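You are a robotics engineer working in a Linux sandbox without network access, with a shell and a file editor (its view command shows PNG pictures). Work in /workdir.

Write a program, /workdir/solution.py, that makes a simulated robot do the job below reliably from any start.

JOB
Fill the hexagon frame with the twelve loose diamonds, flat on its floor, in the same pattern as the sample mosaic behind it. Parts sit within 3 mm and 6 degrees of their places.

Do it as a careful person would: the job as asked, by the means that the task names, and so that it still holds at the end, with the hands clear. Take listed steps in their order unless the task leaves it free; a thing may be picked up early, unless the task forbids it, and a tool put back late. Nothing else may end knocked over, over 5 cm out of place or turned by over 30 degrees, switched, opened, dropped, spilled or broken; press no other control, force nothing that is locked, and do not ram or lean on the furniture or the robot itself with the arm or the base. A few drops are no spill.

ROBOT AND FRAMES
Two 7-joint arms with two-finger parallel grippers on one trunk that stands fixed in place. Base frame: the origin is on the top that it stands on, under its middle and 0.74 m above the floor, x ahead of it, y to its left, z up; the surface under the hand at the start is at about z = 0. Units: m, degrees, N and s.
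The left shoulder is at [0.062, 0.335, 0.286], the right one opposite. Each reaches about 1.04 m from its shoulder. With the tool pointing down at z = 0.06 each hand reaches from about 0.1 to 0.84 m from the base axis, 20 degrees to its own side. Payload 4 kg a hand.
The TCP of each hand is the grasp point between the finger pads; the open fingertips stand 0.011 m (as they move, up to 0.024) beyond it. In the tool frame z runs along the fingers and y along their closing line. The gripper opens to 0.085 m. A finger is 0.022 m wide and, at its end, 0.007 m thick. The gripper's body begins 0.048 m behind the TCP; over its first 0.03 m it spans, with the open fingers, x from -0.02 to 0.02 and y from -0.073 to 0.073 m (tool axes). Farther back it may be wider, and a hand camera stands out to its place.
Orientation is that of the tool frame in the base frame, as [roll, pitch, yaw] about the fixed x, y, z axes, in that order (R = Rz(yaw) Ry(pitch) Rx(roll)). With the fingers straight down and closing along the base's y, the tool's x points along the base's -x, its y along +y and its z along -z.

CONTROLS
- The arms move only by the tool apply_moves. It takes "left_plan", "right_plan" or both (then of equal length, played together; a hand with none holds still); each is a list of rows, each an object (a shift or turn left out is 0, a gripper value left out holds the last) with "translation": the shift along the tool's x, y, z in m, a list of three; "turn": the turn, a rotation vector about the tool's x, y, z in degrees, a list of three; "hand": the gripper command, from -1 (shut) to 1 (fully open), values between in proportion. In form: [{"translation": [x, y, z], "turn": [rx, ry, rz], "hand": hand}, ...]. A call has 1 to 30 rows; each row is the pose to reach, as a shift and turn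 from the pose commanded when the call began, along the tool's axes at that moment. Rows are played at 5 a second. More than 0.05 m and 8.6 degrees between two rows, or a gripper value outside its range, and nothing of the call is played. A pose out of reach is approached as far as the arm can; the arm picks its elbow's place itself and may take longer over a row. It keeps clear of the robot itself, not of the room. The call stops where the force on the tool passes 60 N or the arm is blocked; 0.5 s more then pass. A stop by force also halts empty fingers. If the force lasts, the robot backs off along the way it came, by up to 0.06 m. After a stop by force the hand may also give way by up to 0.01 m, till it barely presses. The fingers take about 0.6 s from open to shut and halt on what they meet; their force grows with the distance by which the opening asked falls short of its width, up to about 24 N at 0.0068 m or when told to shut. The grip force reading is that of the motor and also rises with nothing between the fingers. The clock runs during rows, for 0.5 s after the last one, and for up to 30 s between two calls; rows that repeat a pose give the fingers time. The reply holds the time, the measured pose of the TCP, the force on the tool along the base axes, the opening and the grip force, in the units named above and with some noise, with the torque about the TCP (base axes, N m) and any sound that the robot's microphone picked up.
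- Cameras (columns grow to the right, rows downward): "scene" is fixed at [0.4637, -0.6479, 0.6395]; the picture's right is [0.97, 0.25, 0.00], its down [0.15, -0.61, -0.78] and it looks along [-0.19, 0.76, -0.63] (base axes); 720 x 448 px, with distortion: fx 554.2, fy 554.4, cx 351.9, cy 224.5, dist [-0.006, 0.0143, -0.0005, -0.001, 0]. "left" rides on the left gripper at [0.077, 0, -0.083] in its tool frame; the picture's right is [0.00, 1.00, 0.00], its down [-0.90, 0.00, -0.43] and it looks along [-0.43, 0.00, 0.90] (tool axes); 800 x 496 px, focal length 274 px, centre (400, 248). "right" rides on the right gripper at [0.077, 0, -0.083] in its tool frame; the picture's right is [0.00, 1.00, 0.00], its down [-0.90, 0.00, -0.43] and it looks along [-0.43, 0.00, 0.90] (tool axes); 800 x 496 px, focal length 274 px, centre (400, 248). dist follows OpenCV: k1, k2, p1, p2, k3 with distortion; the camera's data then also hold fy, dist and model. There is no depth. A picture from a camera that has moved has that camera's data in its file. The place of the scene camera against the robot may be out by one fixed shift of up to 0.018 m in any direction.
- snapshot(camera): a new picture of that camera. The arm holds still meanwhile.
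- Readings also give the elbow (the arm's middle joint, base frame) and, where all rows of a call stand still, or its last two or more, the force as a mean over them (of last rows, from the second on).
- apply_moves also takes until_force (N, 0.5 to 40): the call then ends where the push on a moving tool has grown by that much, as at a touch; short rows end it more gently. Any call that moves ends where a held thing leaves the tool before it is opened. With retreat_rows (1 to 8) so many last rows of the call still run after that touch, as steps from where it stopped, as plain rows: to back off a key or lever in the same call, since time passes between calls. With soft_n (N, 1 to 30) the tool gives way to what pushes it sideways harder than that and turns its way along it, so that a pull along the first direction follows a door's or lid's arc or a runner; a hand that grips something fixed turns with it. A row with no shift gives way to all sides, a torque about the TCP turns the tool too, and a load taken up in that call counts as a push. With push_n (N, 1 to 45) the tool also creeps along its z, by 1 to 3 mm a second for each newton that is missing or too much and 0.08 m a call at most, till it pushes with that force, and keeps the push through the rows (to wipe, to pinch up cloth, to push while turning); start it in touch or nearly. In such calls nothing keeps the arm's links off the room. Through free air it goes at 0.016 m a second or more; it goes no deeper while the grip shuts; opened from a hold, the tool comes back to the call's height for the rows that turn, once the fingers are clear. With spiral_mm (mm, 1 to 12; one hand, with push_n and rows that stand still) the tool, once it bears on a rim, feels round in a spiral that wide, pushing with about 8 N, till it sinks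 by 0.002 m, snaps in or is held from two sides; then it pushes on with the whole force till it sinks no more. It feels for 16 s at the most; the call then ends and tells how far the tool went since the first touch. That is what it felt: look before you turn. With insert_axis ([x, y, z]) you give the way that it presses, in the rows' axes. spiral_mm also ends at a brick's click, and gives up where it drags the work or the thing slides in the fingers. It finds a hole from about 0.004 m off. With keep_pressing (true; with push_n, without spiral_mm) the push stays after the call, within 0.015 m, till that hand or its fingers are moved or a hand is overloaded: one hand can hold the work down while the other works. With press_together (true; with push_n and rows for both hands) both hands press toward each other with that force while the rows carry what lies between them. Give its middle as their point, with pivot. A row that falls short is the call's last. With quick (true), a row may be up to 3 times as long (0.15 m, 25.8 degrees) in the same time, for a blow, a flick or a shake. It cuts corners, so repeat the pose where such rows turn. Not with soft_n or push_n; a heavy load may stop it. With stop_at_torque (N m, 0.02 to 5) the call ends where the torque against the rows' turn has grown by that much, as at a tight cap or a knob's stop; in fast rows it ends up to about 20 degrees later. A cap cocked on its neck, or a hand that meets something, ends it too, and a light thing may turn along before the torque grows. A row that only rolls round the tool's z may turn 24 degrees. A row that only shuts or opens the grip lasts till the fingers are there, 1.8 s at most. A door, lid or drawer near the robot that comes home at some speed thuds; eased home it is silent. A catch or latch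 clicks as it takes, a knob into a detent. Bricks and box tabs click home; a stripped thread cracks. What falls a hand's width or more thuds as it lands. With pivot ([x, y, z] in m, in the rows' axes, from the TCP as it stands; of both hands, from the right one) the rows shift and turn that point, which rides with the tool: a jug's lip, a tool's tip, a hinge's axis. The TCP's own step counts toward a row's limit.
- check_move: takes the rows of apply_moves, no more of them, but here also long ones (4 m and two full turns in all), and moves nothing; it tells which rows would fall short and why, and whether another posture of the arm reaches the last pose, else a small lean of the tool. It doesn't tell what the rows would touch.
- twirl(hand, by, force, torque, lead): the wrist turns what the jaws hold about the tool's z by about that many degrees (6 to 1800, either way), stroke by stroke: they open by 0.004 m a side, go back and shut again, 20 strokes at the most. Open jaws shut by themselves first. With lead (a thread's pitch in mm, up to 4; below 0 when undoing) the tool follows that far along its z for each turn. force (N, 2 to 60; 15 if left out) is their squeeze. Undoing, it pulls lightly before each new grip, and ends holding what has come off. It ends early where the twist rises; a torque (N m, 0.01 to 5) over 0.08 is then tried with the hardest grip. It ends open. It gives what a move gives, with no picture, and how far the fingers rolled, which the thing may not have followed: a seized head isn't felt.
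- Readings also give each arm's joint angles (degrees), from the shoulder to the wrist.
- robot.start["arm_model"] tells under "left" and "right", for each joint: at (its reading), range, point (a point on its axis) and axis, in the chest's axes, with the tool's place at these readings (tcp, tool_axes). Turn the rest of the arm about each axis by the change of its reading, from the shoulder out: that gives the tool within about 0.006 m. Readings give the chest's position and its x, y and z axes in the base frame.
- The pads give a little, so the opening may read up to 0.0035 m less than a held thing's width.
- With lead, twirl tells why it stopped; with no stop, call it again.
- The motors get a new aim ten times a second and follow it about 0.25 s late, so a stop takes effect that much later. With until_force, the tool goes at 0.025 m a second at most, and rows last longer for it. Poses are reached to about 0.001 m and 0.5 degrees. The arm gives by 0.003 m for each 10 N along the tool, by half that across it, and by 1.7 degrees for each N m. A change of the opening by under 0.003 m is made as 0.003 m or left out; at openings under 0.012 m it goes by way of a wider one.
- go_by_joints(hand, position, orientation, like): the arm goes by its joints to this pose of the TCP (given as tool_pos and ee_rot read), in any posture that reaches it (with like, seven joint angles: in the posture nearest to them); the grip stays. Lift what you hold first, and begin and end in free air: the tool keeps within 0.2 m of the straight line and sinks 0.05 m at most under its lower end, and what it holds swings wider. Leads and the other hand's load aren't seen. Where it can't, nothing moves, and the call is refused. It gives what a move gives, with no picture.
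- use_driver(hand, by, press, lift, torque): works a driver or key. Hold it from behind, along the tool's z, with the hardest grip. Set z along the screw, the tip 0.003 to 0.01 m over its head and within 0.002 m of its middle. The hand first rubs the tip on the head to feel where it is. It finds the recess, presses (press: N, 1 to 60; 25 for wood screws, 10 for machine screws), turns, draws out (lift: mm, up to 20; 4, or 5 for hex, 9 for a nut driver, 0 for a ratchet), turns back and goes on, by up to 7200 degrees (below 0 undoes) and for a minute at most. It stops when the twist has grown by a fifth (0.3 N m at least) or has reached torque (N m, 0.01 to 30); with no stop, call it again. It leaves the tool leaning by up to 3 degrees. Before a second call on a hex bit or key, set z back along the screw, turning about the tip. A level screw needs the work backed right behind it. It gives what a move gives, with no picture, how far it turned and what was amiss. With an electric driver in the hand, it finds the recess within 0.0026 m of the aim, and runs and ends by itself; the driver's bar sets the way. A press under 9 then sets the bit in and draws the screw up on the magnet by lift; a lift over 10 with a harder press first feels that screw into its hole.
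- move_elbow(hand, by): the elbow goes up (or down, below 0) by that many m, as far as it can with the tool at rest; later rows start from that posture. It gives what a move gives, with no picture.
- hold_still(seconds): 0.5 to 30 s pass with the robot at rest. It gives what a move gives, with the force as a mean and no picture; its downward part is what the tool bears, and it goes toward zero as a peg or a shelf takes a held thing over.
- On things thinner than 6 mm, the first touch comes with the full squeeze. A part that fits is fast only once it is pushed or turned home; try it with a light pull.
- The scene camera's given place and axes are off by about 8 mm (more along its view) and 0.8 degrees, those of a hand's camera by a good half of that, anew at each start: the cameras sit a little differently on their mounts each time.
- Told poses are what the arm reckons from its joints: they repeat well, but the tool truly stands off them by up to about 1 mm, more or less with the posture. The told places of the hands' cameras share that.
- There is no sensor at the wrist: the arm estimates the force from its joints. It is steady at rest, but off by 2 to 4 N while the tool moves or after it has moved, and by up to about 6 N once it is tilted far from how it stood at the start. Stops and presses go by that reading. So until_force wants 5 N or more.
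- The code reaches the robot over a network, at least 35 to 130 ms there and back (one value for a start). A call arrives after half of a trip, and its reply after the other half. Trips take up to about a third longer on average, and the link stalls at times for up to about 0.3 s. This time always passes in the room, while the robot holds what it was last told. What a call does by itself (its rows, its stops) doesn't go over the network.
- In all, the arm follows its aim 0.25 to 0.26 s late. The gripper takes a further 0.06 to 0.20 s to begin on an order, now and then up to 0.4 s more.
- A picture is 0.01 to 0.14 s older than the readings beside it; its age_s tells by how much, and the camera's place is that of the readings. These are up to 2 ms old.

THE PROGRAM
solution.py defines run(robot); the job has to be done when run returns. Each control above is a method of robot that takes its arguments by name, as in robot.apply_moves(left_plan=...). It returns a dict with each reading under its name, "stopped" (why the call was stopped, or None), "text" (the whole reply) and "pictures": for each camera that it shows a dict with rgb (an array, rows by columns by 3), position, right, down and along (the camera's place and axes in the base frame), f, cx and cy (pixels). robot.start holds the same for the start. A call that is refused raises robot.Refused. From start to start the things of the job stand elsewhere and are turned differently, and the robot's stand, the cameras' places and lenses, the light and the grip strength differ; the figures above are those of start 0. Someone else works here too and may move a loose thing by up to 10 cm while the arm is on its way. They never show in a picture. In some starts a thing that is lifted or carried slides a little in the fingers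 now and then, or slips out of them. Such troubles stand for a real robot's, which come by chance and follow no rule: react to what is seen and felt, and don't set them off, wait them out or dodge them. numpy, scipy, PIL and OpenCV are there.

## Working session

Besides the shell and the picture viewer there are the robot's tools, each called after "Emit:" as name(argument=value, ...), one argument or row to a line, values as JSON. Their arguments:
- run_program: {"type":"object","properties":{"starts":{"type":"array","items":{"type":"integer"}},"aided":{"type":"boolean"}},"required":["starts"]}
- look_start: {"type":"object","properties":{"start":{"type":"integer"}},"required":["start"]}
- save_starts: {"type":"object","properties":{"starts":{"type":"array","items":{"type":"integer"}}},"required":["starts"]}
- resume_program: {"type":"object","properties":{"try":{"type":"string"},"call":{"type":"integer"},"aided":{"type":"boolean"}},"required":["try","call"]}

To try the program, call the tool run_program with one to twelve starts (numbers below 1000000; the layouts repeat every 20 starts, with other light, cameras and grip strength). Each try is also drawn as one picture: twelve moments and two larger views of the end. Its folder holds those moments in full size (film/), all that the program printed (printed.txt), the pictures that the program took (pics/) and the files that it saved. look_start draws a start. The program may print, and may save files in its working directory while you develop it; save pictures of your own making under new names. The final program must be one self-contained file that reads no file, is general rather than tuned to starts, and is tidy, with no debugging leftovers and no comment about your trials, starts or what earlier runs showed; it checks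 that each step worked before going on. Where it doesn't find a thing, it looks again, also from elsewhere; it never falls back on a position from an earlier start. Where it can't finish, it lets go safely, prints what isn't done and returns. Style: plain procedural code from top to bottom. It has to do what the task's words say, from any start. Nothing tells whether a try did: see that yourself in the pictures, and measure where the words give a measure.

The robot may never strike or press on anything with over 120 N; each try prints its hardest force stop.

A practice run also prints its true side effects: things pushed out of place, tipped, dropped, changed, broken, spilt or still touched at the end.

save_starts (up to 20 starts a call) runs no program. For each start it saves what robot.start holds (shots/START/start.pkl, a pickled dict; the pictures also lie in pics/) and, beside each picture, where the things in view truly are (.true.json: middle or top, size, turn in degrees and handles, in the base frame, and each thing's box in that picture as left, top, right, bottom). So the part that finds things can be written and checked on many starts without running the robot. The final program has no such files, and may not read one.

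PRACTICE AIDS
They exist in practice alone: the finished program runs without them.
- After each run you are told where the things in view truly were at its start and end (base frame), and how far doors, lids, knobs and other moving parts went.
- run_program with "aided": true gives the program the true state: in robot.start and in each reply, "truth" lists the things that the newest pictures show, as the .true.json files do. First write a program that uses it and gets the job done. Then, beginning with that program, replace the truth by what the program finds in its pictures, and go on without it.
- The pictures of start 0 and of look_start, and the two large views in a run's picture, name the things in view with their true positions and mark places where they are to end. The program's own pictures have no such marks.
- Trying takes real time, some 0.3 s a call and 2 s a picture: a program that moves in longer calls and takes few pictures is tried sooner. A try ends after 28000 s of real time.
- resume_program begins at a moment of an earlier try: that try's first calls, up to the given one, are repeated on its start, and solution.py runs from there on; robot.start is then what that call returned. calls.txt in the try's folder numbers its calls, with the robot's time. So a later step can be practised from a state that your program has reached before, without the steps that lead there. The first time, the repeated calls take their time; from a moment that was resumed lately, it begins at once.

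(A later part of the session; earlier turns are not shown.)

```bash
cd /workdir; for s in 10 14; do grep -h 'reset\|DEPTH\|LOST\|MOVED\|PICK\|short\|UNRE\|left the tool' runs/006_start$s/printed.txt | cut -c1-260; echo; done
```

```text
reset left 8.1 [0.3302, 0.5003, 0.38] [-180.0, 0.1, -90.1] [-17.6, 0.3, 14.9, 92.8, 0.0, 86.8, 122.6] None 4.671321392059326
reset right 43.6 [0.3292, -0.4998, 0.3801] [179.9, 0.0, 89.8] [-57.6, 1.3, -25.6, 91.9, 0.5, 86.8, 121.8] None 1.4269535541534424
PICK beige [0.286 0.264] left 85.0 90
DEPTH beige 0.6999999999999941
check left [75.0, 75.0, 75.0, 75.0, 75.0, 90, 90] left hand would fall short: row 2, 3, 4, 5, 6 (row 2: joint 4 at its end (1 is at the shoulder); short by 0.094 m and 0.0 degrees; another posture of the arm reaches the last pose)
reset left 96.3 [0.3306, 0.4998, 0.3799] [179.7, 0.1, -90.2] [-12.5, 0.4, 19.9, 92.8, 0.1, 87.1, 122.6] None 1.0679218769073486
check right [-45.0, -45.0, -45.0, -45.0, -45.0, -30, -30] right hand would fall short: row 1, 2, 3, 4, 5 (row 1: the arm would meet the other arm; short by 0.049 m and 3.0 degrees; another posture of the arm reaches the last pose)
reset right 99.3 [0.3301, -0.4998, 0.3802] [179.9, 0.0, 89.8] [-57.4, 1.5, -25.5, 91.8, 0.6, 86.8, 121.6] None 1.2253320217132568
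check left [-45.0, -45.0, -45.0, -45.0, -45.0, -30, -30] left hand would fall short: row 2, 3, 4, 5, 6, 7 (row 2: the arm would meet the robot's body; short by 0.073 m and 27.0 degrees; another posture of the arm reaches the last pose)
check left [135.0, 135.0, 135.0, 135.0, 135.0, -30, -30] left hand would fall short: row 2, 3, 4, 5, 6 (row 2: joint 4 at its end (1 is at the shoulder); short by 0.096 m and 0.0 degrees; another posture of the arm reaches the last pose)
reset left 102.0 [0.3297, 0.4996, 0.3801] [-179.8, 0.2, -89.7] [-12.5, -0.2, 19.9, 93.3, 0.1, 86.6, 122.1] None 1.0743491649627686
check right [-105.0, -105.0, -105.0, -105.0, -105.0, -90, -90] right hand would fall short: row 1, 2, 3, 4, 5 (row 1: the arm would meet the other arm; short by 0.009 m and 0.0 degrees; another posture of the arm reaches the last pose)
UNREACHABLE {'name': 'beige diamond', 'centre': [0.15, 0.246, 0.008], 'size': [0.058, 0.033, 0.016], 'yaw': -75.0, 'tilt': 0, 'foot_top_z': [0.0, 0.016]}
check right [-80.0, -80.0, -80.0, -80.0, -80.0, -30, -30] right hand would fall short: row 2, 3, 4, 5 (row 2: joint 4 at its end (1 is at the shoulder); short by 0.064 m and 0.0 degrees; another posture of the arm reaches the last pose)
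reset right 105.0 [0.3301, -0.4998, 0.3801] [179.9, 0.0, 90.3] [-57.4, 1.5, -25.5, 91.8, 0.6, 86.8, 122.1] None 1.2091693878173828
check left [40.0, 40.0, 40.0, 40.0, 40.0, 90, 90] left hand would fall short: row 1 (row 1: the arm would meet the other arm; short by 0.009 m and 1.0 degrees; another posture of the arm reaches the last pose)
reset left 107.6 [0.3305, 0.4997, 0.38] [179.7, 0.1, -90.2] [-12.5, 0.3, 19.9, 92.8, 0.1, 87.1, 122.6] None 1.0207276344299316
check right [40.0, 40.0, 40.0, 40.0, 40.0, -90, -90] right hand would fall short: row 3, 4, 5, 6, 7 (row 3: joint 4 at its end (1 is at the shoulder); short by 0.006 m and 0.0 degrees; another posture of the arm reaches the last pose)
check right [-140.0, -140.0, -140.0, -140.0, -140.0, -90, -90] right hand would fall short: row 2, 3, 4, 5 (row 2: joint 4 at its end (1 is at the shoulder); short by 0.068 m and 0.0 degrees; another posture of the arm reaches the last pose)
reset right 110.7 [0.3301, -0.4998, 0.3801] [179.9, 0.0, 89.8] [-57.4, 1.5, -25.5, 91.8, 0.6, 86.8, 121.6] None 1.157482624053955
PICK beige [ 0.17  -0.217] left 100.0 -30
DEPTH beige -0.10000000000000113
PICK beige [0.127 0.081] left 102.0 90
DEPTH beige 0.3999999999999993
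PICK gold [0.433 0.15 ] left 56.0 30
DEPTH gold 0.29999999999999644
reset left 182.3 [0.3299, 0.5, 0.3806] [179.8, -0.1, -90.2] [-36.4, 1.0, -4.1, 92.0, 0.1, 87.2, 122.5] None 1.5607695579528809
PICK gold [ 0.231 -0.149] right -113.0 -30
LOST
PICK gold [ 0.386 -0.264] right -100.0 -30
DEPTH gold 0.29999999999999644
PICK gold [ 0.325 -0.157] right -78.0 -30
DEPTH gold -5.204170427930421e-15
reset right 248.0 [0.3302, -0.5, 0.3797] [-179.9, 0.0, 90.2] [-46.8, 1.2, -14.8, 91.9, 0.4, 87.0, 122.2] None 3.121471881866455
PICK black [ 0.147 -0.132] left 37.0 30
DEPTH black 0.4999999999999952
PICK black [0.387 0.227] left 39.0 30
DEPTH black -0.3000000000000069
PICK black [0.272 0.142] left 54.0 30
   l [272.  142.  100.8] err [-0.1  0.  -0.1] [-0.1  0.1  0.1] 300.9 [-0.5, -0.1, -0.9] 0.0 [  3  27 -49 132  36  36  46] ['stopped in row 4 (left hand): the held thing left the tool; the commanded pose is now the measured one']
LOST
PICK black [ 0.135 -0.033] left 18.0 30

reset left 15.5 [0.3301, 0.4997, 0.3796] [179.9, -0.3, -90.1] [-3.4, 0.1, 29.5, 93.1, -0.2, 87.0, 123.0] None 8.04128909111023
reset right 48.9 [0.3293, -0.5, 0.3795] [180.0, -0.1, 90.1] [-10.0, 0.0, 22.7, 93.2, -0.1, 86.8, 122.8] None 1.2228808403015137
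check left [64.0, 64.0, 64.0, 64.0, 64.0, 90, 90] left hand would fall short: row 3, 4, 5, 6, 7 (row 3: joint 4 at its end (1 is at the shoulder); short by 0.07 m and 0.0 degrees; another posture of the arm reaches the last pose)
check left [124.0, 124.0, 124.0, 124.0, 124.0, -30, -30] left hand would fall short: row 3, 4, 5, 6, 7 (row 3: joint 4 at its end (1 is at the shoulder); short by 0.081 m and 0.0 degrees; another posture of the arm reaches the last pose)
reset left 80.0 [0.3299, 0.4996, 0.3803] [179.9, 0.0, -89.8] [-49.6, 1.3, -17.7, 91.8, 0.5, 87.0, 121.7] None 1.257561206817627
check right [-56.0, -56.0, -56.0, -56.0, -56.0, -30, -30] right hand would fall short: row 3, 5 (row 3: the arm would meet the other arm; short by 0.006 m and 0.0 degrees; another posture of the arm reaches the last pose)
PICK beige [0.19  0.287] right -116.0 -90
DEPTH beige 0.19999999999999357
PICK beige [ 0.34  -0.215] right -39.0 -30
DEPTH beige -0.10000000000000113
reset right 128.1 [0.3301, -0.5001, 0.3798] [-180.0, 0.0, 89.9] [-36.2, 0.8, -3.9, 92.3, 0.1, 86.9, 122.2] None 1.5680105686187744
PICK beige [0.104 0.076] left 10.0 90
DEPTH beige -0.5000000000000057
PICK beige [0.278 0.188] left 64.0 90
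DEPTH beige -0.4000000000000028
PICK gold [0.438 0.207] left 90.0 30
DEPTH gold -5.204170427930421e-15
reset left 196.2 [0.3297, 0.5002, 0.3802] [179.9, -0.1, -89.9] [-42.4, 1.2, -10.1, 91.9, 0.2, 87.1, 122.2] None 4.138577222824097
PICK gold [ 0.458 -0.047] right 39.0 -30
DEPTH gold -0.200000000000004
PICK gold [ 0.419 -0.221] right 28.0 -30
DEPTH gold -5.204170427930421e-15
PICK gold [ 0.334 -0.086] right -18.0 -30
DEPTH gold 0.3999999999999993
PICK black [ 0.256 -0.139] right -74.0 -90
DEPTH black 0.19999999999999357
PICK black [ 0.19  -0.058] right -35.0 -90
DEPTH black 0.4999999999999952
reset right 300.9 [0.3298, -0.4999, 0.3801] [179.9, 0.2, 90.1] [-2.6, -0.3, 29.9, 93.4, 0.3, 86.7, 122.5] None 1.200071096420288
PICK black [0.345 0.202] left 58.0 30
DEPTH black 0.19999999999999357
PICK black [0.433 0.297] left 73.0 30
DEPTH black -0.3000000000000069
```

View /workdir/runs/006_start10/film.png

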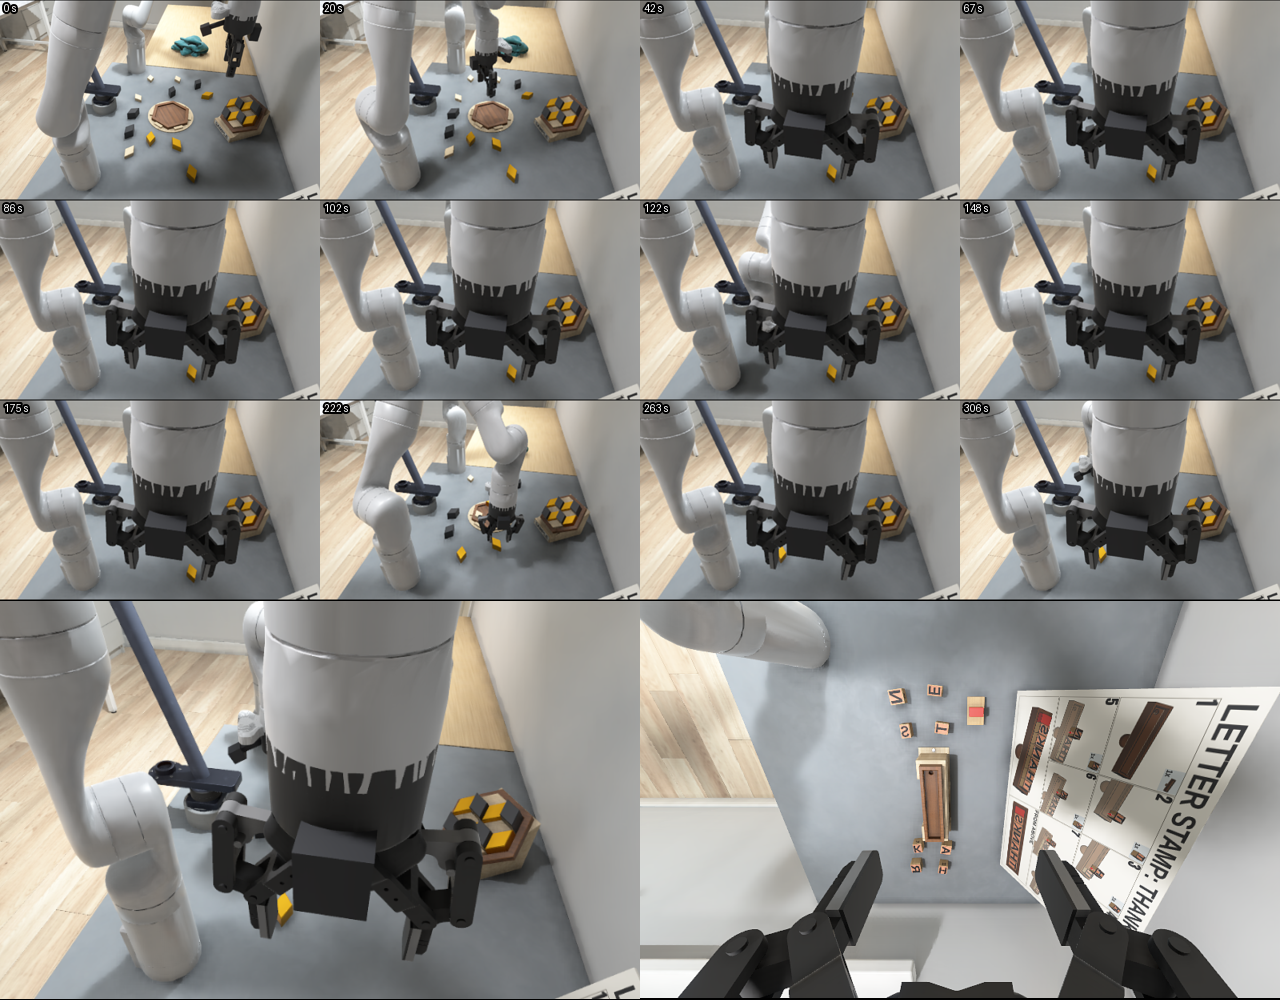

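```bash
cd /workdir; cat > dev/util.py <<'E'
import pickle,cv2,numpy as np
def load(path):
    L=pickle.load(open(path,'rb'))
    for e in L: e['pic']['rgb']=cv2.imdecode(e['pic'].pop('png'),1)
    return L
def sheet(ims,n,path='dev/m.jpg',q=88):
    ims=list(ims)+[np.zeros_like(ims[0])]*(-len(ims)%n)
    cv2.imwrite(path,np.vstack([np.hstack(ims[i:i+n]) for i in range(0,len(ims),n)]),[1,q])
def bgr(e): return e['pic']['rgb'][:,:,::-1].copy()
def label(im,t): cv2.putText(im,str(t),(3,14),0,0.5,(255,0,255),1); return im
E
python3 - <<'E'
import sys; sys.path.insert(0,'dev')
from util import *
L=load('runs/006_start10/log.pkl')
ims=[label(bgr(e)[200:370,320:490].copy(),f"{i} {e['tag']} {e['gap']}") for i,e in enumerate(L) if e['tag'] in('shut','lifted','hover','lost')]
sheet(ims,9)
sheet([label(bgr(e),i) for i,e in enumerate(L) if e['tag']=='lost']+[bgr(L[-1]),bgr(L[-6])],2,'dev/m2.jpg')
for e in L:
    if e['tag']=='lost': print(e['truth'])
E
```

```text
[{'name': 'beige diamond', 'centre': [0.24, -0.028, 0.018], 'size': [0.058, 0.033, 0.016], 'yaw': -60.0, 'tilt': 0, 'foot_top_z': [0.01, 0.026]}, {'name': 'beige diamond', 'centre': [0.329, 0.023, 0.018], 'size': [0.058, 0.033, 0.016], 'yaw': 120.0, 'tilt': 0, 'foot_top_z': [0.01, 0.026]}, {'name': 'beige diamond', 'centre': [0.3, -0.028, 0.018], 'size': [0.058, 0.033, 0.016], 'yaw': -60.0, 'tilt': 0, 'foot_top_z': [0.01, 0.026]}, {'name': 'beige diamond', 'centre': [0.15, 0.246, 0.008], 'size': [0.058, 0.033, 0.016], 'yaw': -75.0, 'tilt': 0, 'foot_top_z': [0.0, 0.016]}, {'name': 'gold diamond', 'centre': [0.214, -0.223, 0.013], 'size': [0.058, 0.033, 0.025], 'yaw': -82.0, 'tilt': 0, 'foot_top_z': [0.0, 0.025]}, {'name': 'gold diamond', 'centre': [0.325, -0.157, 0.013], 'size': [0.058, 0.033, 0.025], 'yaw': -48.0, 'tilt':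 0, 'foot_top_z': [0.0, 0.025]}, {'name': 'gold diamond', 'centre': [0.315, -0.002, 0.023], 'size': [0.058, 0.033, 0.025], 'yaw': -180.0, 'tilt': 0, 'foot_top_z': [0.01, 0.035]}, {'name': 'gold diamond', 'centre': [0.386, -0.264, 0.013], 'size': [0.058, 0.033, 0.025], 'yaw': -70.0, 'tilt': 0, 'foot_top_z': [0.0, 0.025]}, {'name': 'black diamond', 'centre': [0.387, 0.227, 0.017], 'size': [0.058, 0.033, 0.034], 'yaw': -111.0, 'tilt': 0, 'foot_top_z': [0.0, 0.034]}, {'name': 'black diamond', 'centre': [0.147, -0.132, 0.017], 'size': [0.058, 0.033, 0.034], 'yaw': -113.0, 'tilt': 0, 'foot_top_z': [0.0, 0.034]}, {'name': 'black diamond', 'centre': [0.135, -0.033, 0.017], 'size': [0.058, 0.033, 0.034], 'yaw': -132.0, 'tilt': 0, 'foot_top_z': [0.0, 0.034]}, {'name': 'black diamond', 'centre': [0.272, 0.142, 0.017], 'size': [0.058, 0.033, 0.034], 'yaw': -96.0, 'tilt': 0, 'foot_top_z': [0.0, 0.034]}, {'name': 'hexagon frame', 'centre': [0.285, -0.002, 0.011], 'size': [0.166, 0.144, 0.013], 'yaw': -90.0, 'tilt': 0, 'foot_top_z': [0.004, 0.017]}, {'name': 'sample mosaic', 'centre': [0.548, -0.024, 0.068], 'size': [0.166, 0.14, 0.137], 'yaw': -61.0, 'tilt': 0, 'foot_top_z': [0.0, 0.137]}, {'name': 'teal t-shirt', 'centre': [0.328, 0.612, 0.032], 'corners': [[0.206, 0.632, 0.001], [0.295, 0.523, 0.018], [0.436, 0.596, 0.029], [0.314, 0.721, 0.013]], 'top_z': 0.098, 'own_corners': [[0.303, 0.584, 0.002], [0.313, 0.643, 0.001], [0.298, 0.702, 0.001], [0.372, 0.567, 0.001]], 'lies_open': 0.19, 'neck': [0.343, 0.635, 0.061]}, {'name': 'letter e block', 'centre': [0.285, -0.412, 0.015], 'size': [0.018, 0.026, 0.029], 'yaw': -96.0, 'tilt': 0, 'foot_top_z': [0.0, 0.029]}]
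[]
```

View /workdir/dev/m.jpg

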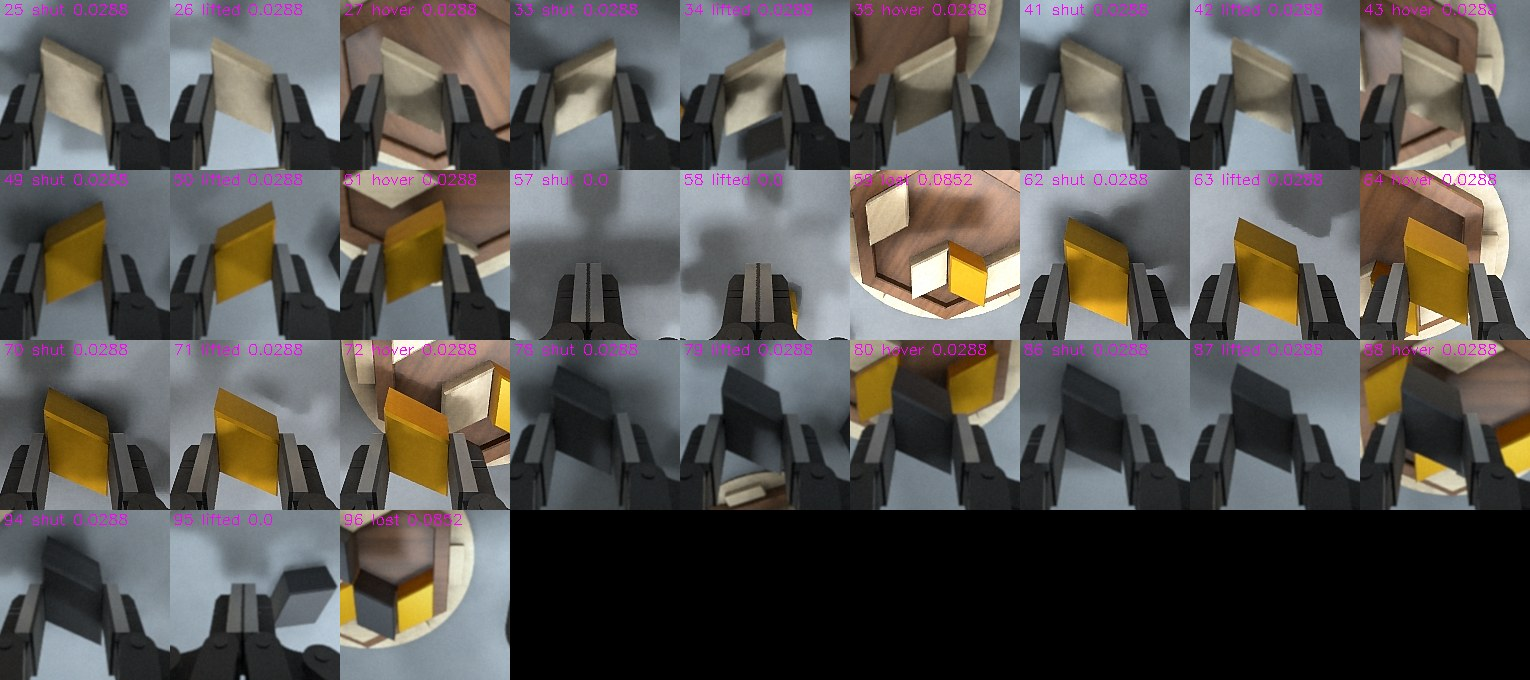

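View /workdir/dev/m2.jpg

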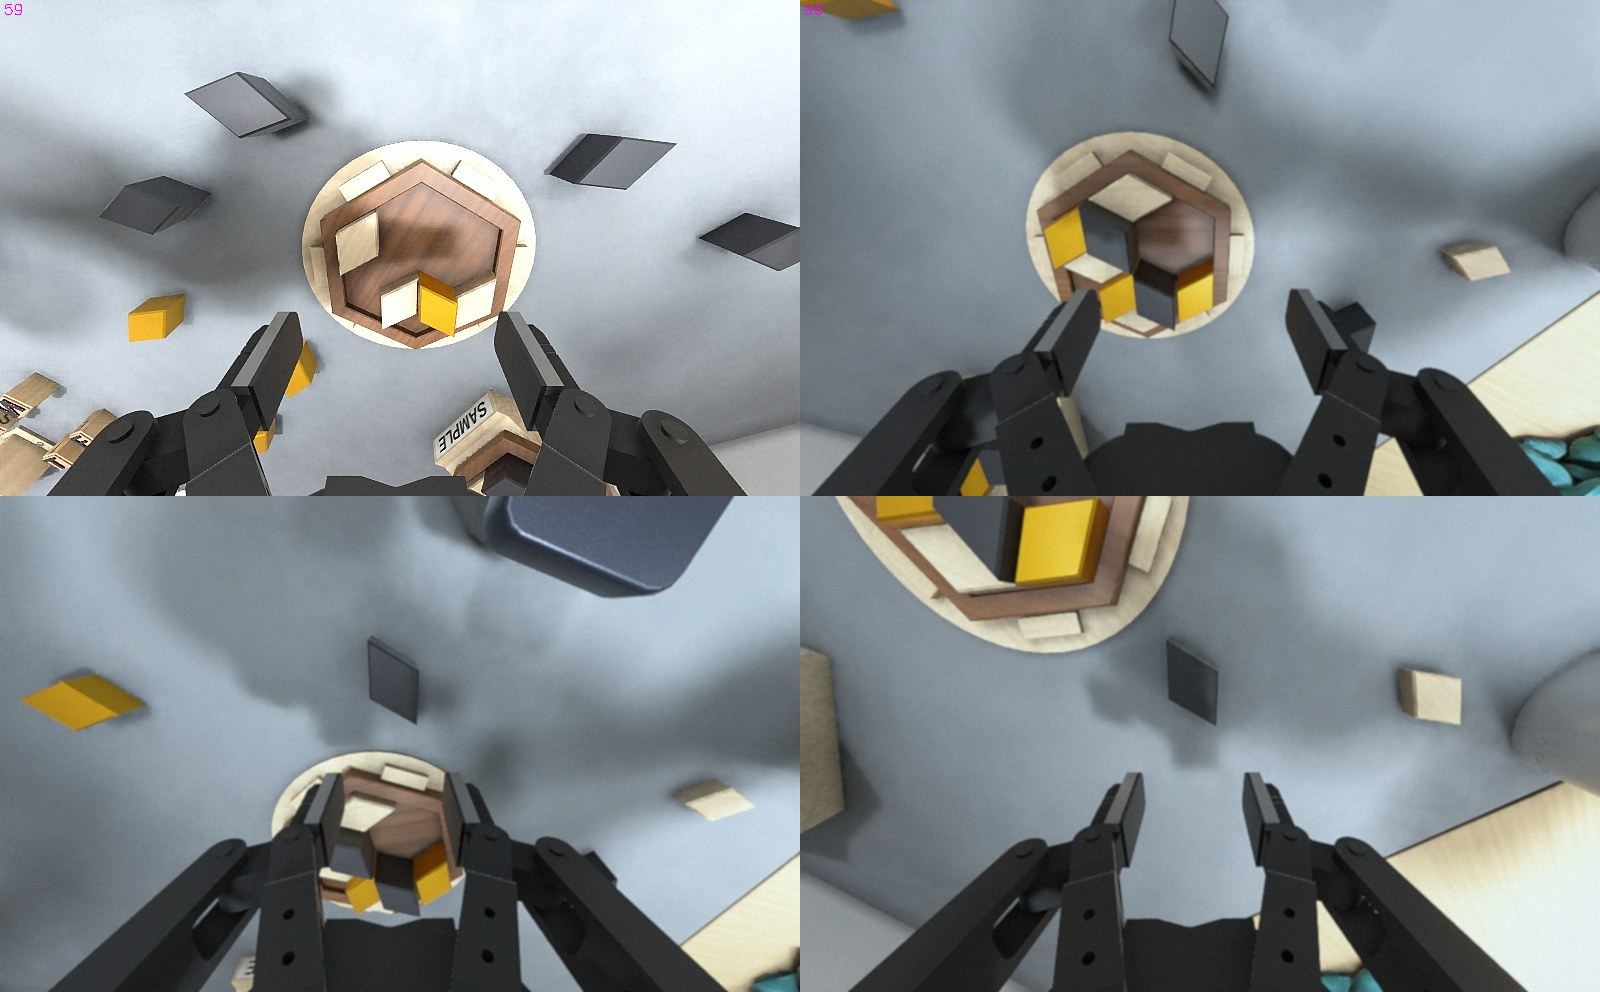

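```bash
cd /workdir; ls; ls runs dev; cat solution.py
```

```text
dev
pics
runs
shots
solution.py
start0
dev:
geo.py
geo2.py
m.jpg
m.png
m2.jpg
m_right0.jpg
m_right1.jpg
m_scene0.jpg
m_scene1.jpg
mont.py
mont2.py
ov.py
util.py
x003.npy

runs:
002_start0
003_start0
004_start1
005_start0
005_start14
005_start16
005_start2
006_start10
006_start14
import numpy as np, pickle, time, cv2
from scipy.spatial.transform import Rotation as Rot

HEIGHT={'beige':0.016,'gold':0.025,'black':0.034}
SIDE={'left':1,'right':-1}
S={}
LOG=[]
def turn(v): return Rot.from_rotvec(v,degrees=True).as_matrix()
def down(yaw,lean=0): return turn([0,0,yaw])@turn([0,180+lean,0])
def tool(h):
    r=S['r']; return np.array(r[h+'_tool_pos']),Rot.from_euler('xyz',r[h+'_ee_rot'],degrees=True).as_matrix()
def rows_for(h,poses,grip=None):
    p0,R0=S['aim'][h]; rows=[]; last=np.zeros(3)
    for p,R in poses:
        v=Rot.from_matrix(R0.T@R).as_rotvec(degrees=True); n=np.linalg.norm(v)
        if n>1: v=min((v,v*(1-360/n)),key=lambda u:np.linalg.norm(u-last))
        last=v; rows.append({'translation':(R0.T@(p-p0)).tolist(),'turn':v.tolist()})
        if grip is not None: rows[-1]['hand']=grip
    return rows
def play(h,poses,gap=None,**kw):
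    robot=S['robot']
    for i in range(0,len(poses),22):
        part=poses[i:i+22]
        S['r']=r=robot.apply_moves(**{h+'_plan':rows_for(h,part,None if gap is None else max(-1,gap/0.0425-1))},**kw)
        p,R=tool(h); pa,Ra=part[-1]
        w=Rot.from_matrix(R@Ra.T).as_rotvec(degrees=True)
        miss=r['stopped'] or np.linalg.norm(p-pa)>0.003 or np.linalg.norm(w)>1.5
        k=1 if miss else 0.4
        S['aim'][h]=(pa+k*(p-pa),turn(k*w)@Ra)
        R=S['aim'][h][1]; a=np.degrees(np.arctan2(-R[0,1],R[1,1])); S['yaw'][h]+=(a-S['yaw'][h]+180)%360-180
        print('  ',h[0],np.round(pa*1e3,1),'err',np.round((p-pa)*1e3,1),np.round(w,1),r['time_s'],r[h+'_wrist_force'],r[h+'_finger_gap'],np.round(r[h+'_joint angles']).astype(int),[l for l in r['text'].split('\n') if not l.startswith(('left_','right_','time_s','chest','left joints','right joints'))])
        if miss: return False
    return True
def line(h,p,yaw,lean=0,step=0.04):
    p0,R0=S['aim'][h]; y0=S['yaw'][h]; p=np.array(p,float)
    A=turn([0,0,-y0])@R0; w=Rot.from_matrix(down(0,lean)@A.T).as_rotvec(degrees=True)
    n=int(max(np.linalg.norm(p-p0)/step,(abs(yaw-y0)+np.linalg.norm(w))/7.5))+1
    return [(p0+(p-p0)*k/n,turn([0,0,y0+(yaw-y0)*k/n])@turn(w*k/n)@A) for k in range(1,n+1)]
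def go(h,p,yaw=None,lean=0,step=0.04,gap=None,rest=0,**kw):
    path=line(h,p,S['yaw'][h] if yaw is None else yaw,lean,step)
    return play(h,path+path[-1:]*rest,gap,**kw)
def reset(h):
    s=SIDE[h]; p=np.array([0.33,0.5*s,0.38]); yaw=90*s
    t=time.time()
    S['r']=r=S['robot'].go_by_joints(hand=h,position=p.tolist(),orientation=Rot.from_matrix(down(yaw)).as_euler('xyz',degrees=True).tolist(),like=[-32,10,0,85,0,85,122])
    print('reset',h,r['time_s'],r[h+'_tool_pos'],r[h+'_ee_rot'],r[h+'_joint angles'],r['stopped'],time.time()-t)
    S['aim'][h]=tool(h); S['yaw'][h]=yaw
def snap(h,tag):
    r=S['robot'].snapshot(camera=h); p=dict(r['pictures'][h]); p['png']=cv2.imencode('.png',p.pop('rgb'))[1]
    LOG.append(dict(tag=tag,hand=h,pic=p,tool=tool(h),gap=S['r'][h+'_finger_gap'],truth=r.get('truth')))
    for t in r.get('truth') or []:
        if 'diamond' not in t['name']: S['T'][t['name']]=t
    return r.get('truth')
def park(h):
    p=S['aim'][h][0]
    if p[2]<0.2: go(h,[p[0],p[1],0.2])
    go(h,[0.33,0.5*SIDE[h],0.38],90*SIDE[h]); reset(h)
def reachable(h,way):
    p0=S['aim'][h][0]; y0=S['yaw'][h]; poses=[]
    for p,y in way:
        n=int(abs(y-y0)/90)+1
        poses+=[(p0+(np.array(p)-p0)*k/n,down(y0+(y-y0)*k/n)) for k in range(1,n+1)]; p0,y0=np.array(p),y
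    t=S['robot'].check_move(**{h+'_plan':rows_for(h,poses)})['text']; print('check',h,[y for p,y in way],t)
    return 'fall short' not in t

def run(robot):
    try: main(robot)
    finally: pickle.dump(LOG,open('log.pkl','wb'))
def main(robot):
    S.update(robot=robot,r=robot.start,T={t['name']:t for t in robot.start['truth']})
    S['aim']={h:tool(h) for h in SIDE}; S['yaw']={h:0 for h in SIDE}
    F=np.array(S['T']['hexagon frame']['centre']); D={}
    def note(T):
        for t in T:
            if 'diamond' in t['name']: D[tuple(t['centre'])]=t
    note(robot.start['truth'])
    p=tool('left')[0]; go('left',[0.38,p[1],0.38]); reset('left')
    for h in ['right','left']:
        s=SIDE[h]
        for p,yaw,lean in [((0.42,0.17*s,0.25),0,0),((0.40,0.02*s,0.25),0,0),((0.27,0.12*s,0.22),0,20),((0.30,0.16*s,0.2),90*s,15)]:
            go(h,p,yaw,lean,rest=1,gap=0.085); note(snap(h,'survey'))
        for yaw,z in [(150*s,0.16),(150*s,0.09),(90*s,0.07),(30*s,0.07),(-30*s,0.07),(-30*s,0.16)]:
            go(h,np.r_[F[:2],z]+turn([0,0,yaw])@[0.03,0,0],yaw,rest=1); snap(h,'calib')
        if h=='right':
            t=S['T']['sample mosaic']; yaw=t['yaw']+90
            go(h,np.r_[t['centre'][:2],0.2]+turn([0,0,yaw])@[-0.06,0,0],yaw,rest=1); snap(h,'sample')
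            go(h,np.r_[t['centre'][:2],0.17]+turn([0,0,yaw])@[-0.03,0,0],yaw,rest=1); snap(h,'sample')
            go(h,np.r_[t['centre'][:2],0.2]+turn([0,0,yaw])@[-0.06,0,0],yaw,-20,rest=1); snap(h,'sample')
            park(h)
    cur='left'; D=list(D.values()); print(len(D))
    P=0.0297
    for col,ax in [('beige',-60),('gold',0),('black',60)]:
        u=turn([0,0,ax]); H=HEIGHT[col]
        for off in [(P,0),(-P,0),(0,P*1.732),(0,-P*1.732)]:
            slot=F[:2]+(u@[*off,0])[:2]
            c=sorted([d for d in D if col in d['name']],key=lambda d:-d['centre'][1]*SIDE[cur]); d=c[0]; D.remove(d)
            q=np.array(d['centre'][:2]); zg=H-0.0065+0.0233
            opts=[]
            for h in SIDE:
                for pair in (30,-30):
                    for k in range(-2,3):
                        y=d['yaw']+pair+180*k
                        yp=min([ax+pair+180*j for j in (-1,0,1)],key=lambda a:abs(a*SIDE[h]-50))
                        if -50<=y*SIDE[h]<=200:
                            cam=q+(turn([0,0,y])@[-0.077,0,0])[:2]
                            opts.append((abs(y*SIDE[h]-40)/90+abs(yp*SIDE[h]-50)/90-q[1]*SIDE[h]*8+3*(np.hypot(*(q-[0.06,0.33*SIDE[h]]))<0.24)+3*(np.hypot(*(cam-S['T']['sample mosaic']['centre'][:2]))<0.14),h,y,yp))
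            for _,h,y,yp in sorted(opts):
                if h!=cur: park(cur); cur=h
                fw=turn([0,0,y])@[1,0,0]
                if reachable(h,[([*q,0.2],y),(np.r_[q,0.1]+0.04*fw,y),([*q,0.1],y),([*q,zg],y),([*q,0.1],y),([*slot,0.1],yp),([*slot,zg+0.01],yp)]): break
            else: print('UNREACHABLE',d); continue
            print('PICK',col,q,h,y,yp)
            if S['aim'][h][0][2]>0.2: go(h,[*q,0.2],y,gap=0.048)
            go(h,np.r_[q,0.1]+0.04*fw,y,rest=1,gap=0.048); T=snap(h,'over')
            t=min([t for t in T if t['name']==d['name']],key=lambda t:np.hypot(*(t['centre'][:2]-q)))
            if np.hypot(*(t['centre'][:2]-q))>0.002: print('MOVED',t); q=np.array(t['centre'][:2]); y+=(t['yaw']-d['yaw']+90)%180-90
            go(h,[*q,0.07],y); go(h,[*q,zg],y,step=0.015,rest=1); snap(h,'open')
            go(h,[*q,zg],y,gap=0,rest=3); snap(h,'shut')
            go(h,[*q,zg+0.05],y,step=0.02,rest=1); snap(h,'lifted')
            go(h,[*slot,zg+0.05],yp,step=0.03,rest=1)
            if S['r'][h+'_finger_gap']<0.02: print('LOST'); go(h,[*S['aim'][h][0][:2],0.12],gap=0.085); snap(h,'lost'); continue
            snap(h,'hover')
            go(h,[*slot,zg+0.01+{'beige':0.007,'gold':0.016,'black':0.025}[col]+0.004],yp,rest=1); snap(h,'entry')
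            go(h,[*slot,zg+0.008],yp,step=0.002,until_force=7); snap(h,'down'); print('DEPTH',col,(tool(h)[0][2]-zg-0.01)*1e3)
            go(h,S['aim'][h][0],gap=0.035,rest=2)
            go(h,[*slot,0.1],step=0.015)
            go(h,np.r_[F[:2],0.1]+turn([0,0,yp])@[0.05,0,0],yp,rest=1,gap=0.085); snap(h,'inspect')
```

```bash
cd /workdir; cat dev/util.py; echo ------; cat dev/geo.py; echo ------; cat dev/geo2.py; echo -----; cat dev/ov.py
```

```text
import pickle,cv2,numpy as np
def load(path):
    L=pickle.load(open(path,'rb'))
    for e in L: e['pic']['rgb']=cv2.imdecode(e['pic'].pop('png'),1)
    return L
def sheet(ims,n,path='dev/m.jpg',q=88):
    ims=list(ims)+[np.zeros_like(ims[0])]*(-len(ims)%n)
    cv2.imwrite(path,np.vstack([np.hstack(ims[i:i+n]) for i in range(0,len(ims),n)]),[1,q])
def bgr(e): return e['pic']['rgb'][:,:,::-1].copy()
def label(im,t): cv2.putText(im,str(t),(3,14),0,0.5,(255,0,255),1); return im
------
import pickle,numpy as np,cv2
from scipy.spatial.transform import Rotation as Rot
from scipy.optimize import least_squares
L=pickle.load(open('runs/003_start0/log.pkl','rb'))
V=[r['pictures']['right'] for t,r,_ in L if t=='f']
def cam(v,m,e=np.zeros(6)):
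    R=np.array([v['right'],v['down'],v['along']]).T; U,_,W=np.linalg.svd(R); R=U@W
    return v['position']+R@m[:3]+e[:3],Rot.from_rotvec(e[3:]).as_matrix()@R@Rot.from_rotvec(m[3:6]).as_matrix()
def proj(c,P,f=273.7):
    q=(P-c[0])@c[1]; return f*q[...,:2]/q[...,2:]+[399.5,247.5]
def hexa(F,a,z):
    t=F[3]+np.radians(30+60*np.arange(7)); r=a/np.cos(np.pi/6)
    return np.c_[F[0]+r*np.cos(t),F[1]+r*np.sin(t),np.full(7,z)]
def meas(img,uv,n,R):
    t=np.c_[-n[:,1],n[:,0]]; s=np.arange(-R-1,R+1.01,0.5)
    G=uv[:,None,None]+s[None,:,None,None]*n[:,None,None]+np.arange(-3,4)[None,None,:,None]*t[:,None,None]
    p=cv2.remap(img,G[...,0].reshape(len(uv),-1).astype('f'),G[...,1].reshape(len(uv),-1).astype('f'),cv2.INTER_LINEAR).reshape(len(uv),len(s),7,3).mean(2)
    g=np.linalg.norm(p[:,2:]-p[:,:-2],axis=2); k=g[:,1:-1].argmax(1)+1; i=np.arange(len(uv))
    a,b,c=g[i,k-1],g[i,k],g[i,k+1]
    d=s[1:-1][k]+0.5*np.clip(0.5*(a-c)/(a-2*b+c-1e-9),-1,1)
    return uv+d[:,None]*n,b
x=np.r_[np.zeros(6),0.285,0.048,0.017,0,0.072,0.060,0.007,1,np.zeros(6*len(V))]
def model(x):
    F=x[6:10]; return [hexa(F,x[10],F[2]),hexa(F,x[11],F[2]),hexa(F,x[11],F[2]-x[12])]
for it,R in enumerate([16,10,5,3,2,2]):
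    obs=[]
    for j,v in enumerate(V):
        img=cv2.GaussianBlur(v['rgb'].astype('f'),(0,0),0.7); c=cam(v,x[:6],x[14+6*j:20+6*j]); M=model(x)
        for w in range(1 if it<3 else 3):
            for k in range(6):
                A,B=M[w][k],M[w][k+1]; N=np.cross(B-A,[0,0,1]); N/=np.linalg.norm(N); side=(c[0]-A)@N
                if w==0 and side>0: continue
                if w==2 and side>-0.05: continue
                if w==1 and -0.05<side<0: continue
                uv=proj(c,A+np.linspace(.1,.9,12)[:,None]*(B-A)); d=uv[-1]-uv[0]; n=np.tile(np.array([-d[1],d[0]])/np.hypot(*d),(12,1))
                ok=(uv[:,1]>8)&(uv[:,0]>8)&(uv[:,0]<790)&((uv[:,1]<285)|((abs(uv[:,0]-400)<80)&(uv[:,1]<420)))
                if ok.sum()==0: continue
                q,g=meas(img,uv[ok],n[ok],R); obs.append((j,w,k,q))
    def res(x,raw=False):
        M=model(x); C=[cam(v,x[:6],x[14+6*j:20+6*j]) for j,v in enumerate(V)]; r=[]
        for j,w,k,q in obs:
            a,b=proj(C[j],M[w][k:k+2],273.7*x[13]); d=(b-a)/np.hypot(*(b-a)); r.append((q-a)@[-d[1],d[0]])
        if raw: return r
        e=x[14:].reshape(-1,6)/np.array([3e-4]*3+[1e-3]*3)*0.5
        return np.r_[np.concatenate(r),e.ravel(),(x[13]-1)*1e4,(x[11:13]-[.06,.007])*10, (x[10]-.072)*(1e4 if it<2 else 0)]
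    x=least_squares(res,x,loss='soft_l1',f_scale=0.3,x_scale=1e-3,max_nfev=12).x
    r=res(x,True)
    print(R,np.round(x[:3]*1e3,2),np.round(np.degrees(x[3:6]),2),np.round(x[6:13]*1e3,2),x[13],[np.round(np.median(abs(np.concatenate([q for q,o in zip(r,obs) if o[1]==w]+[[0]]))),3) for w in range(3)])
e=x[14:].reshape(-1,6); print(np.round(np.c_[e[:,:3]*1e3,np.degrees(e[:,3:])],2))
np.save('dev/x003.npy',x)
j=3;c=cam(V[j],x[:6],x[14+6*j:20+6*j]); im=cv2.resize(V[j]['rgb'][:,:,::-1],None,fx=4,fy=4,interpolation=cv2.INTER_CUBIC)
for o in obs:
    if o[0]==j:
        for q in o[3]: cv2.circle(im,tuple(np.round(q*4+1.5).astype(int)),2,[(255,0,0),(0,255,0),(0,0,255)][o[1]],-1)
cv2.imwrite('dev/m.jpg',im[200:1600,900:2400])
------
import pickle,numpy as np,cv2
from scipy.spatial.transform import Rotation as Rot
src=open('dev/geo.py').read()
exec(src[:src.index('for it,R in')])
for t,r,rd in L:
    p=r['pictures']['right']; R=Rot.from_euler('xyz',rd['right_ee_rot'],degrees=True)
    print(t,np.round(R.inv().apply(p['position']-rd['right_tool_pos'])*1000,1),np.round(R.inv().apply(p['along']),3),np.round(R.inv().apply(p['right']),3))
x=np.load('dev/x003.npy')
rows=[]
for j in [2,3,4,5,6]:
    c=cam(V[j],x[:6],x[14+6*j:20+6*j]); H=hexa(x[6:10],0.06,x[8]); row=[]
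    for k in range(6):
        A,B=H[k],H[k+1]; N=np.cross(B-A,[0,0,1]); N/=np.linalg.norm(N); side=(c[0]-A)@N
        a=np.arange(-8,16,0.1)*1e-3
        G=(A+np.linspace(.2,.8,60)[:,None]*(B-A))[:,None]+a[None,:,None]*N
        uv=proj(c,G).astype('f'); im=cv2.remap(V[j]['rgb'],uv[...,0],uv[...,1],cv2.INTER_CUBIC)
        pr=np.median(im,0); T=np.tile(pr[None],(200,1,1)).astype(np.uint8)[:,:,::-1].copy()
        cv2.polylines(T,[np.c_[np.arange(240),200-pr[:,0]*0.7].astype(np.int32)],False,(0,0,0))
        for m in range(0,240,10): cv2.line(T,(m,190 if m!=80 else 170),(m,200),(255,255,255))
        cv2.putText(T,'%.2f'%(side/(c[0][2]-x[8])),(5,15),0,0.5,(0,255,0),1); row.append(T)
    rows.append(np.hstack(row))
cv2.imwrite('dev/m.png',np.vstack(rows))
-----
import pickle,json,numpy as np,cv2
for s in range(20):
    S=pickle.load(open(f'shots/{s}/start.pkl','rb'))
    T={}
    for c in ['scene','right','left']:
        for t in json.load(open(f'shots/{s}/pics/000_{c}.true.json'))['things']:
            T[(t['name'],tuple(t['centre']))]=t
    print('==',s,S['left_tool_pos'],S['right_tool_pos'],S['right_ee_rot'],S['chest position'],S['pictures']['scene']['position'],S['pictures']['right']['f'])
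    d=[t for t in T.values() if 'diamond' in t['name']]
    print('  ',len(d),' '.join(f"{t['name'][:2]}({t['centre'][0]:.2f},{t['centre'][1]:.2f},{t['yaw']:.0f})" for t in d), set((t['name'][:5],tuple(t['size'])) for t in d))
    for t in T.values():
        if 'diamond' not in t['name']: print('   ',t['name'],t['centre'],t.get('size'),t.get('yaw'),t.get('foot_top_z'))
```

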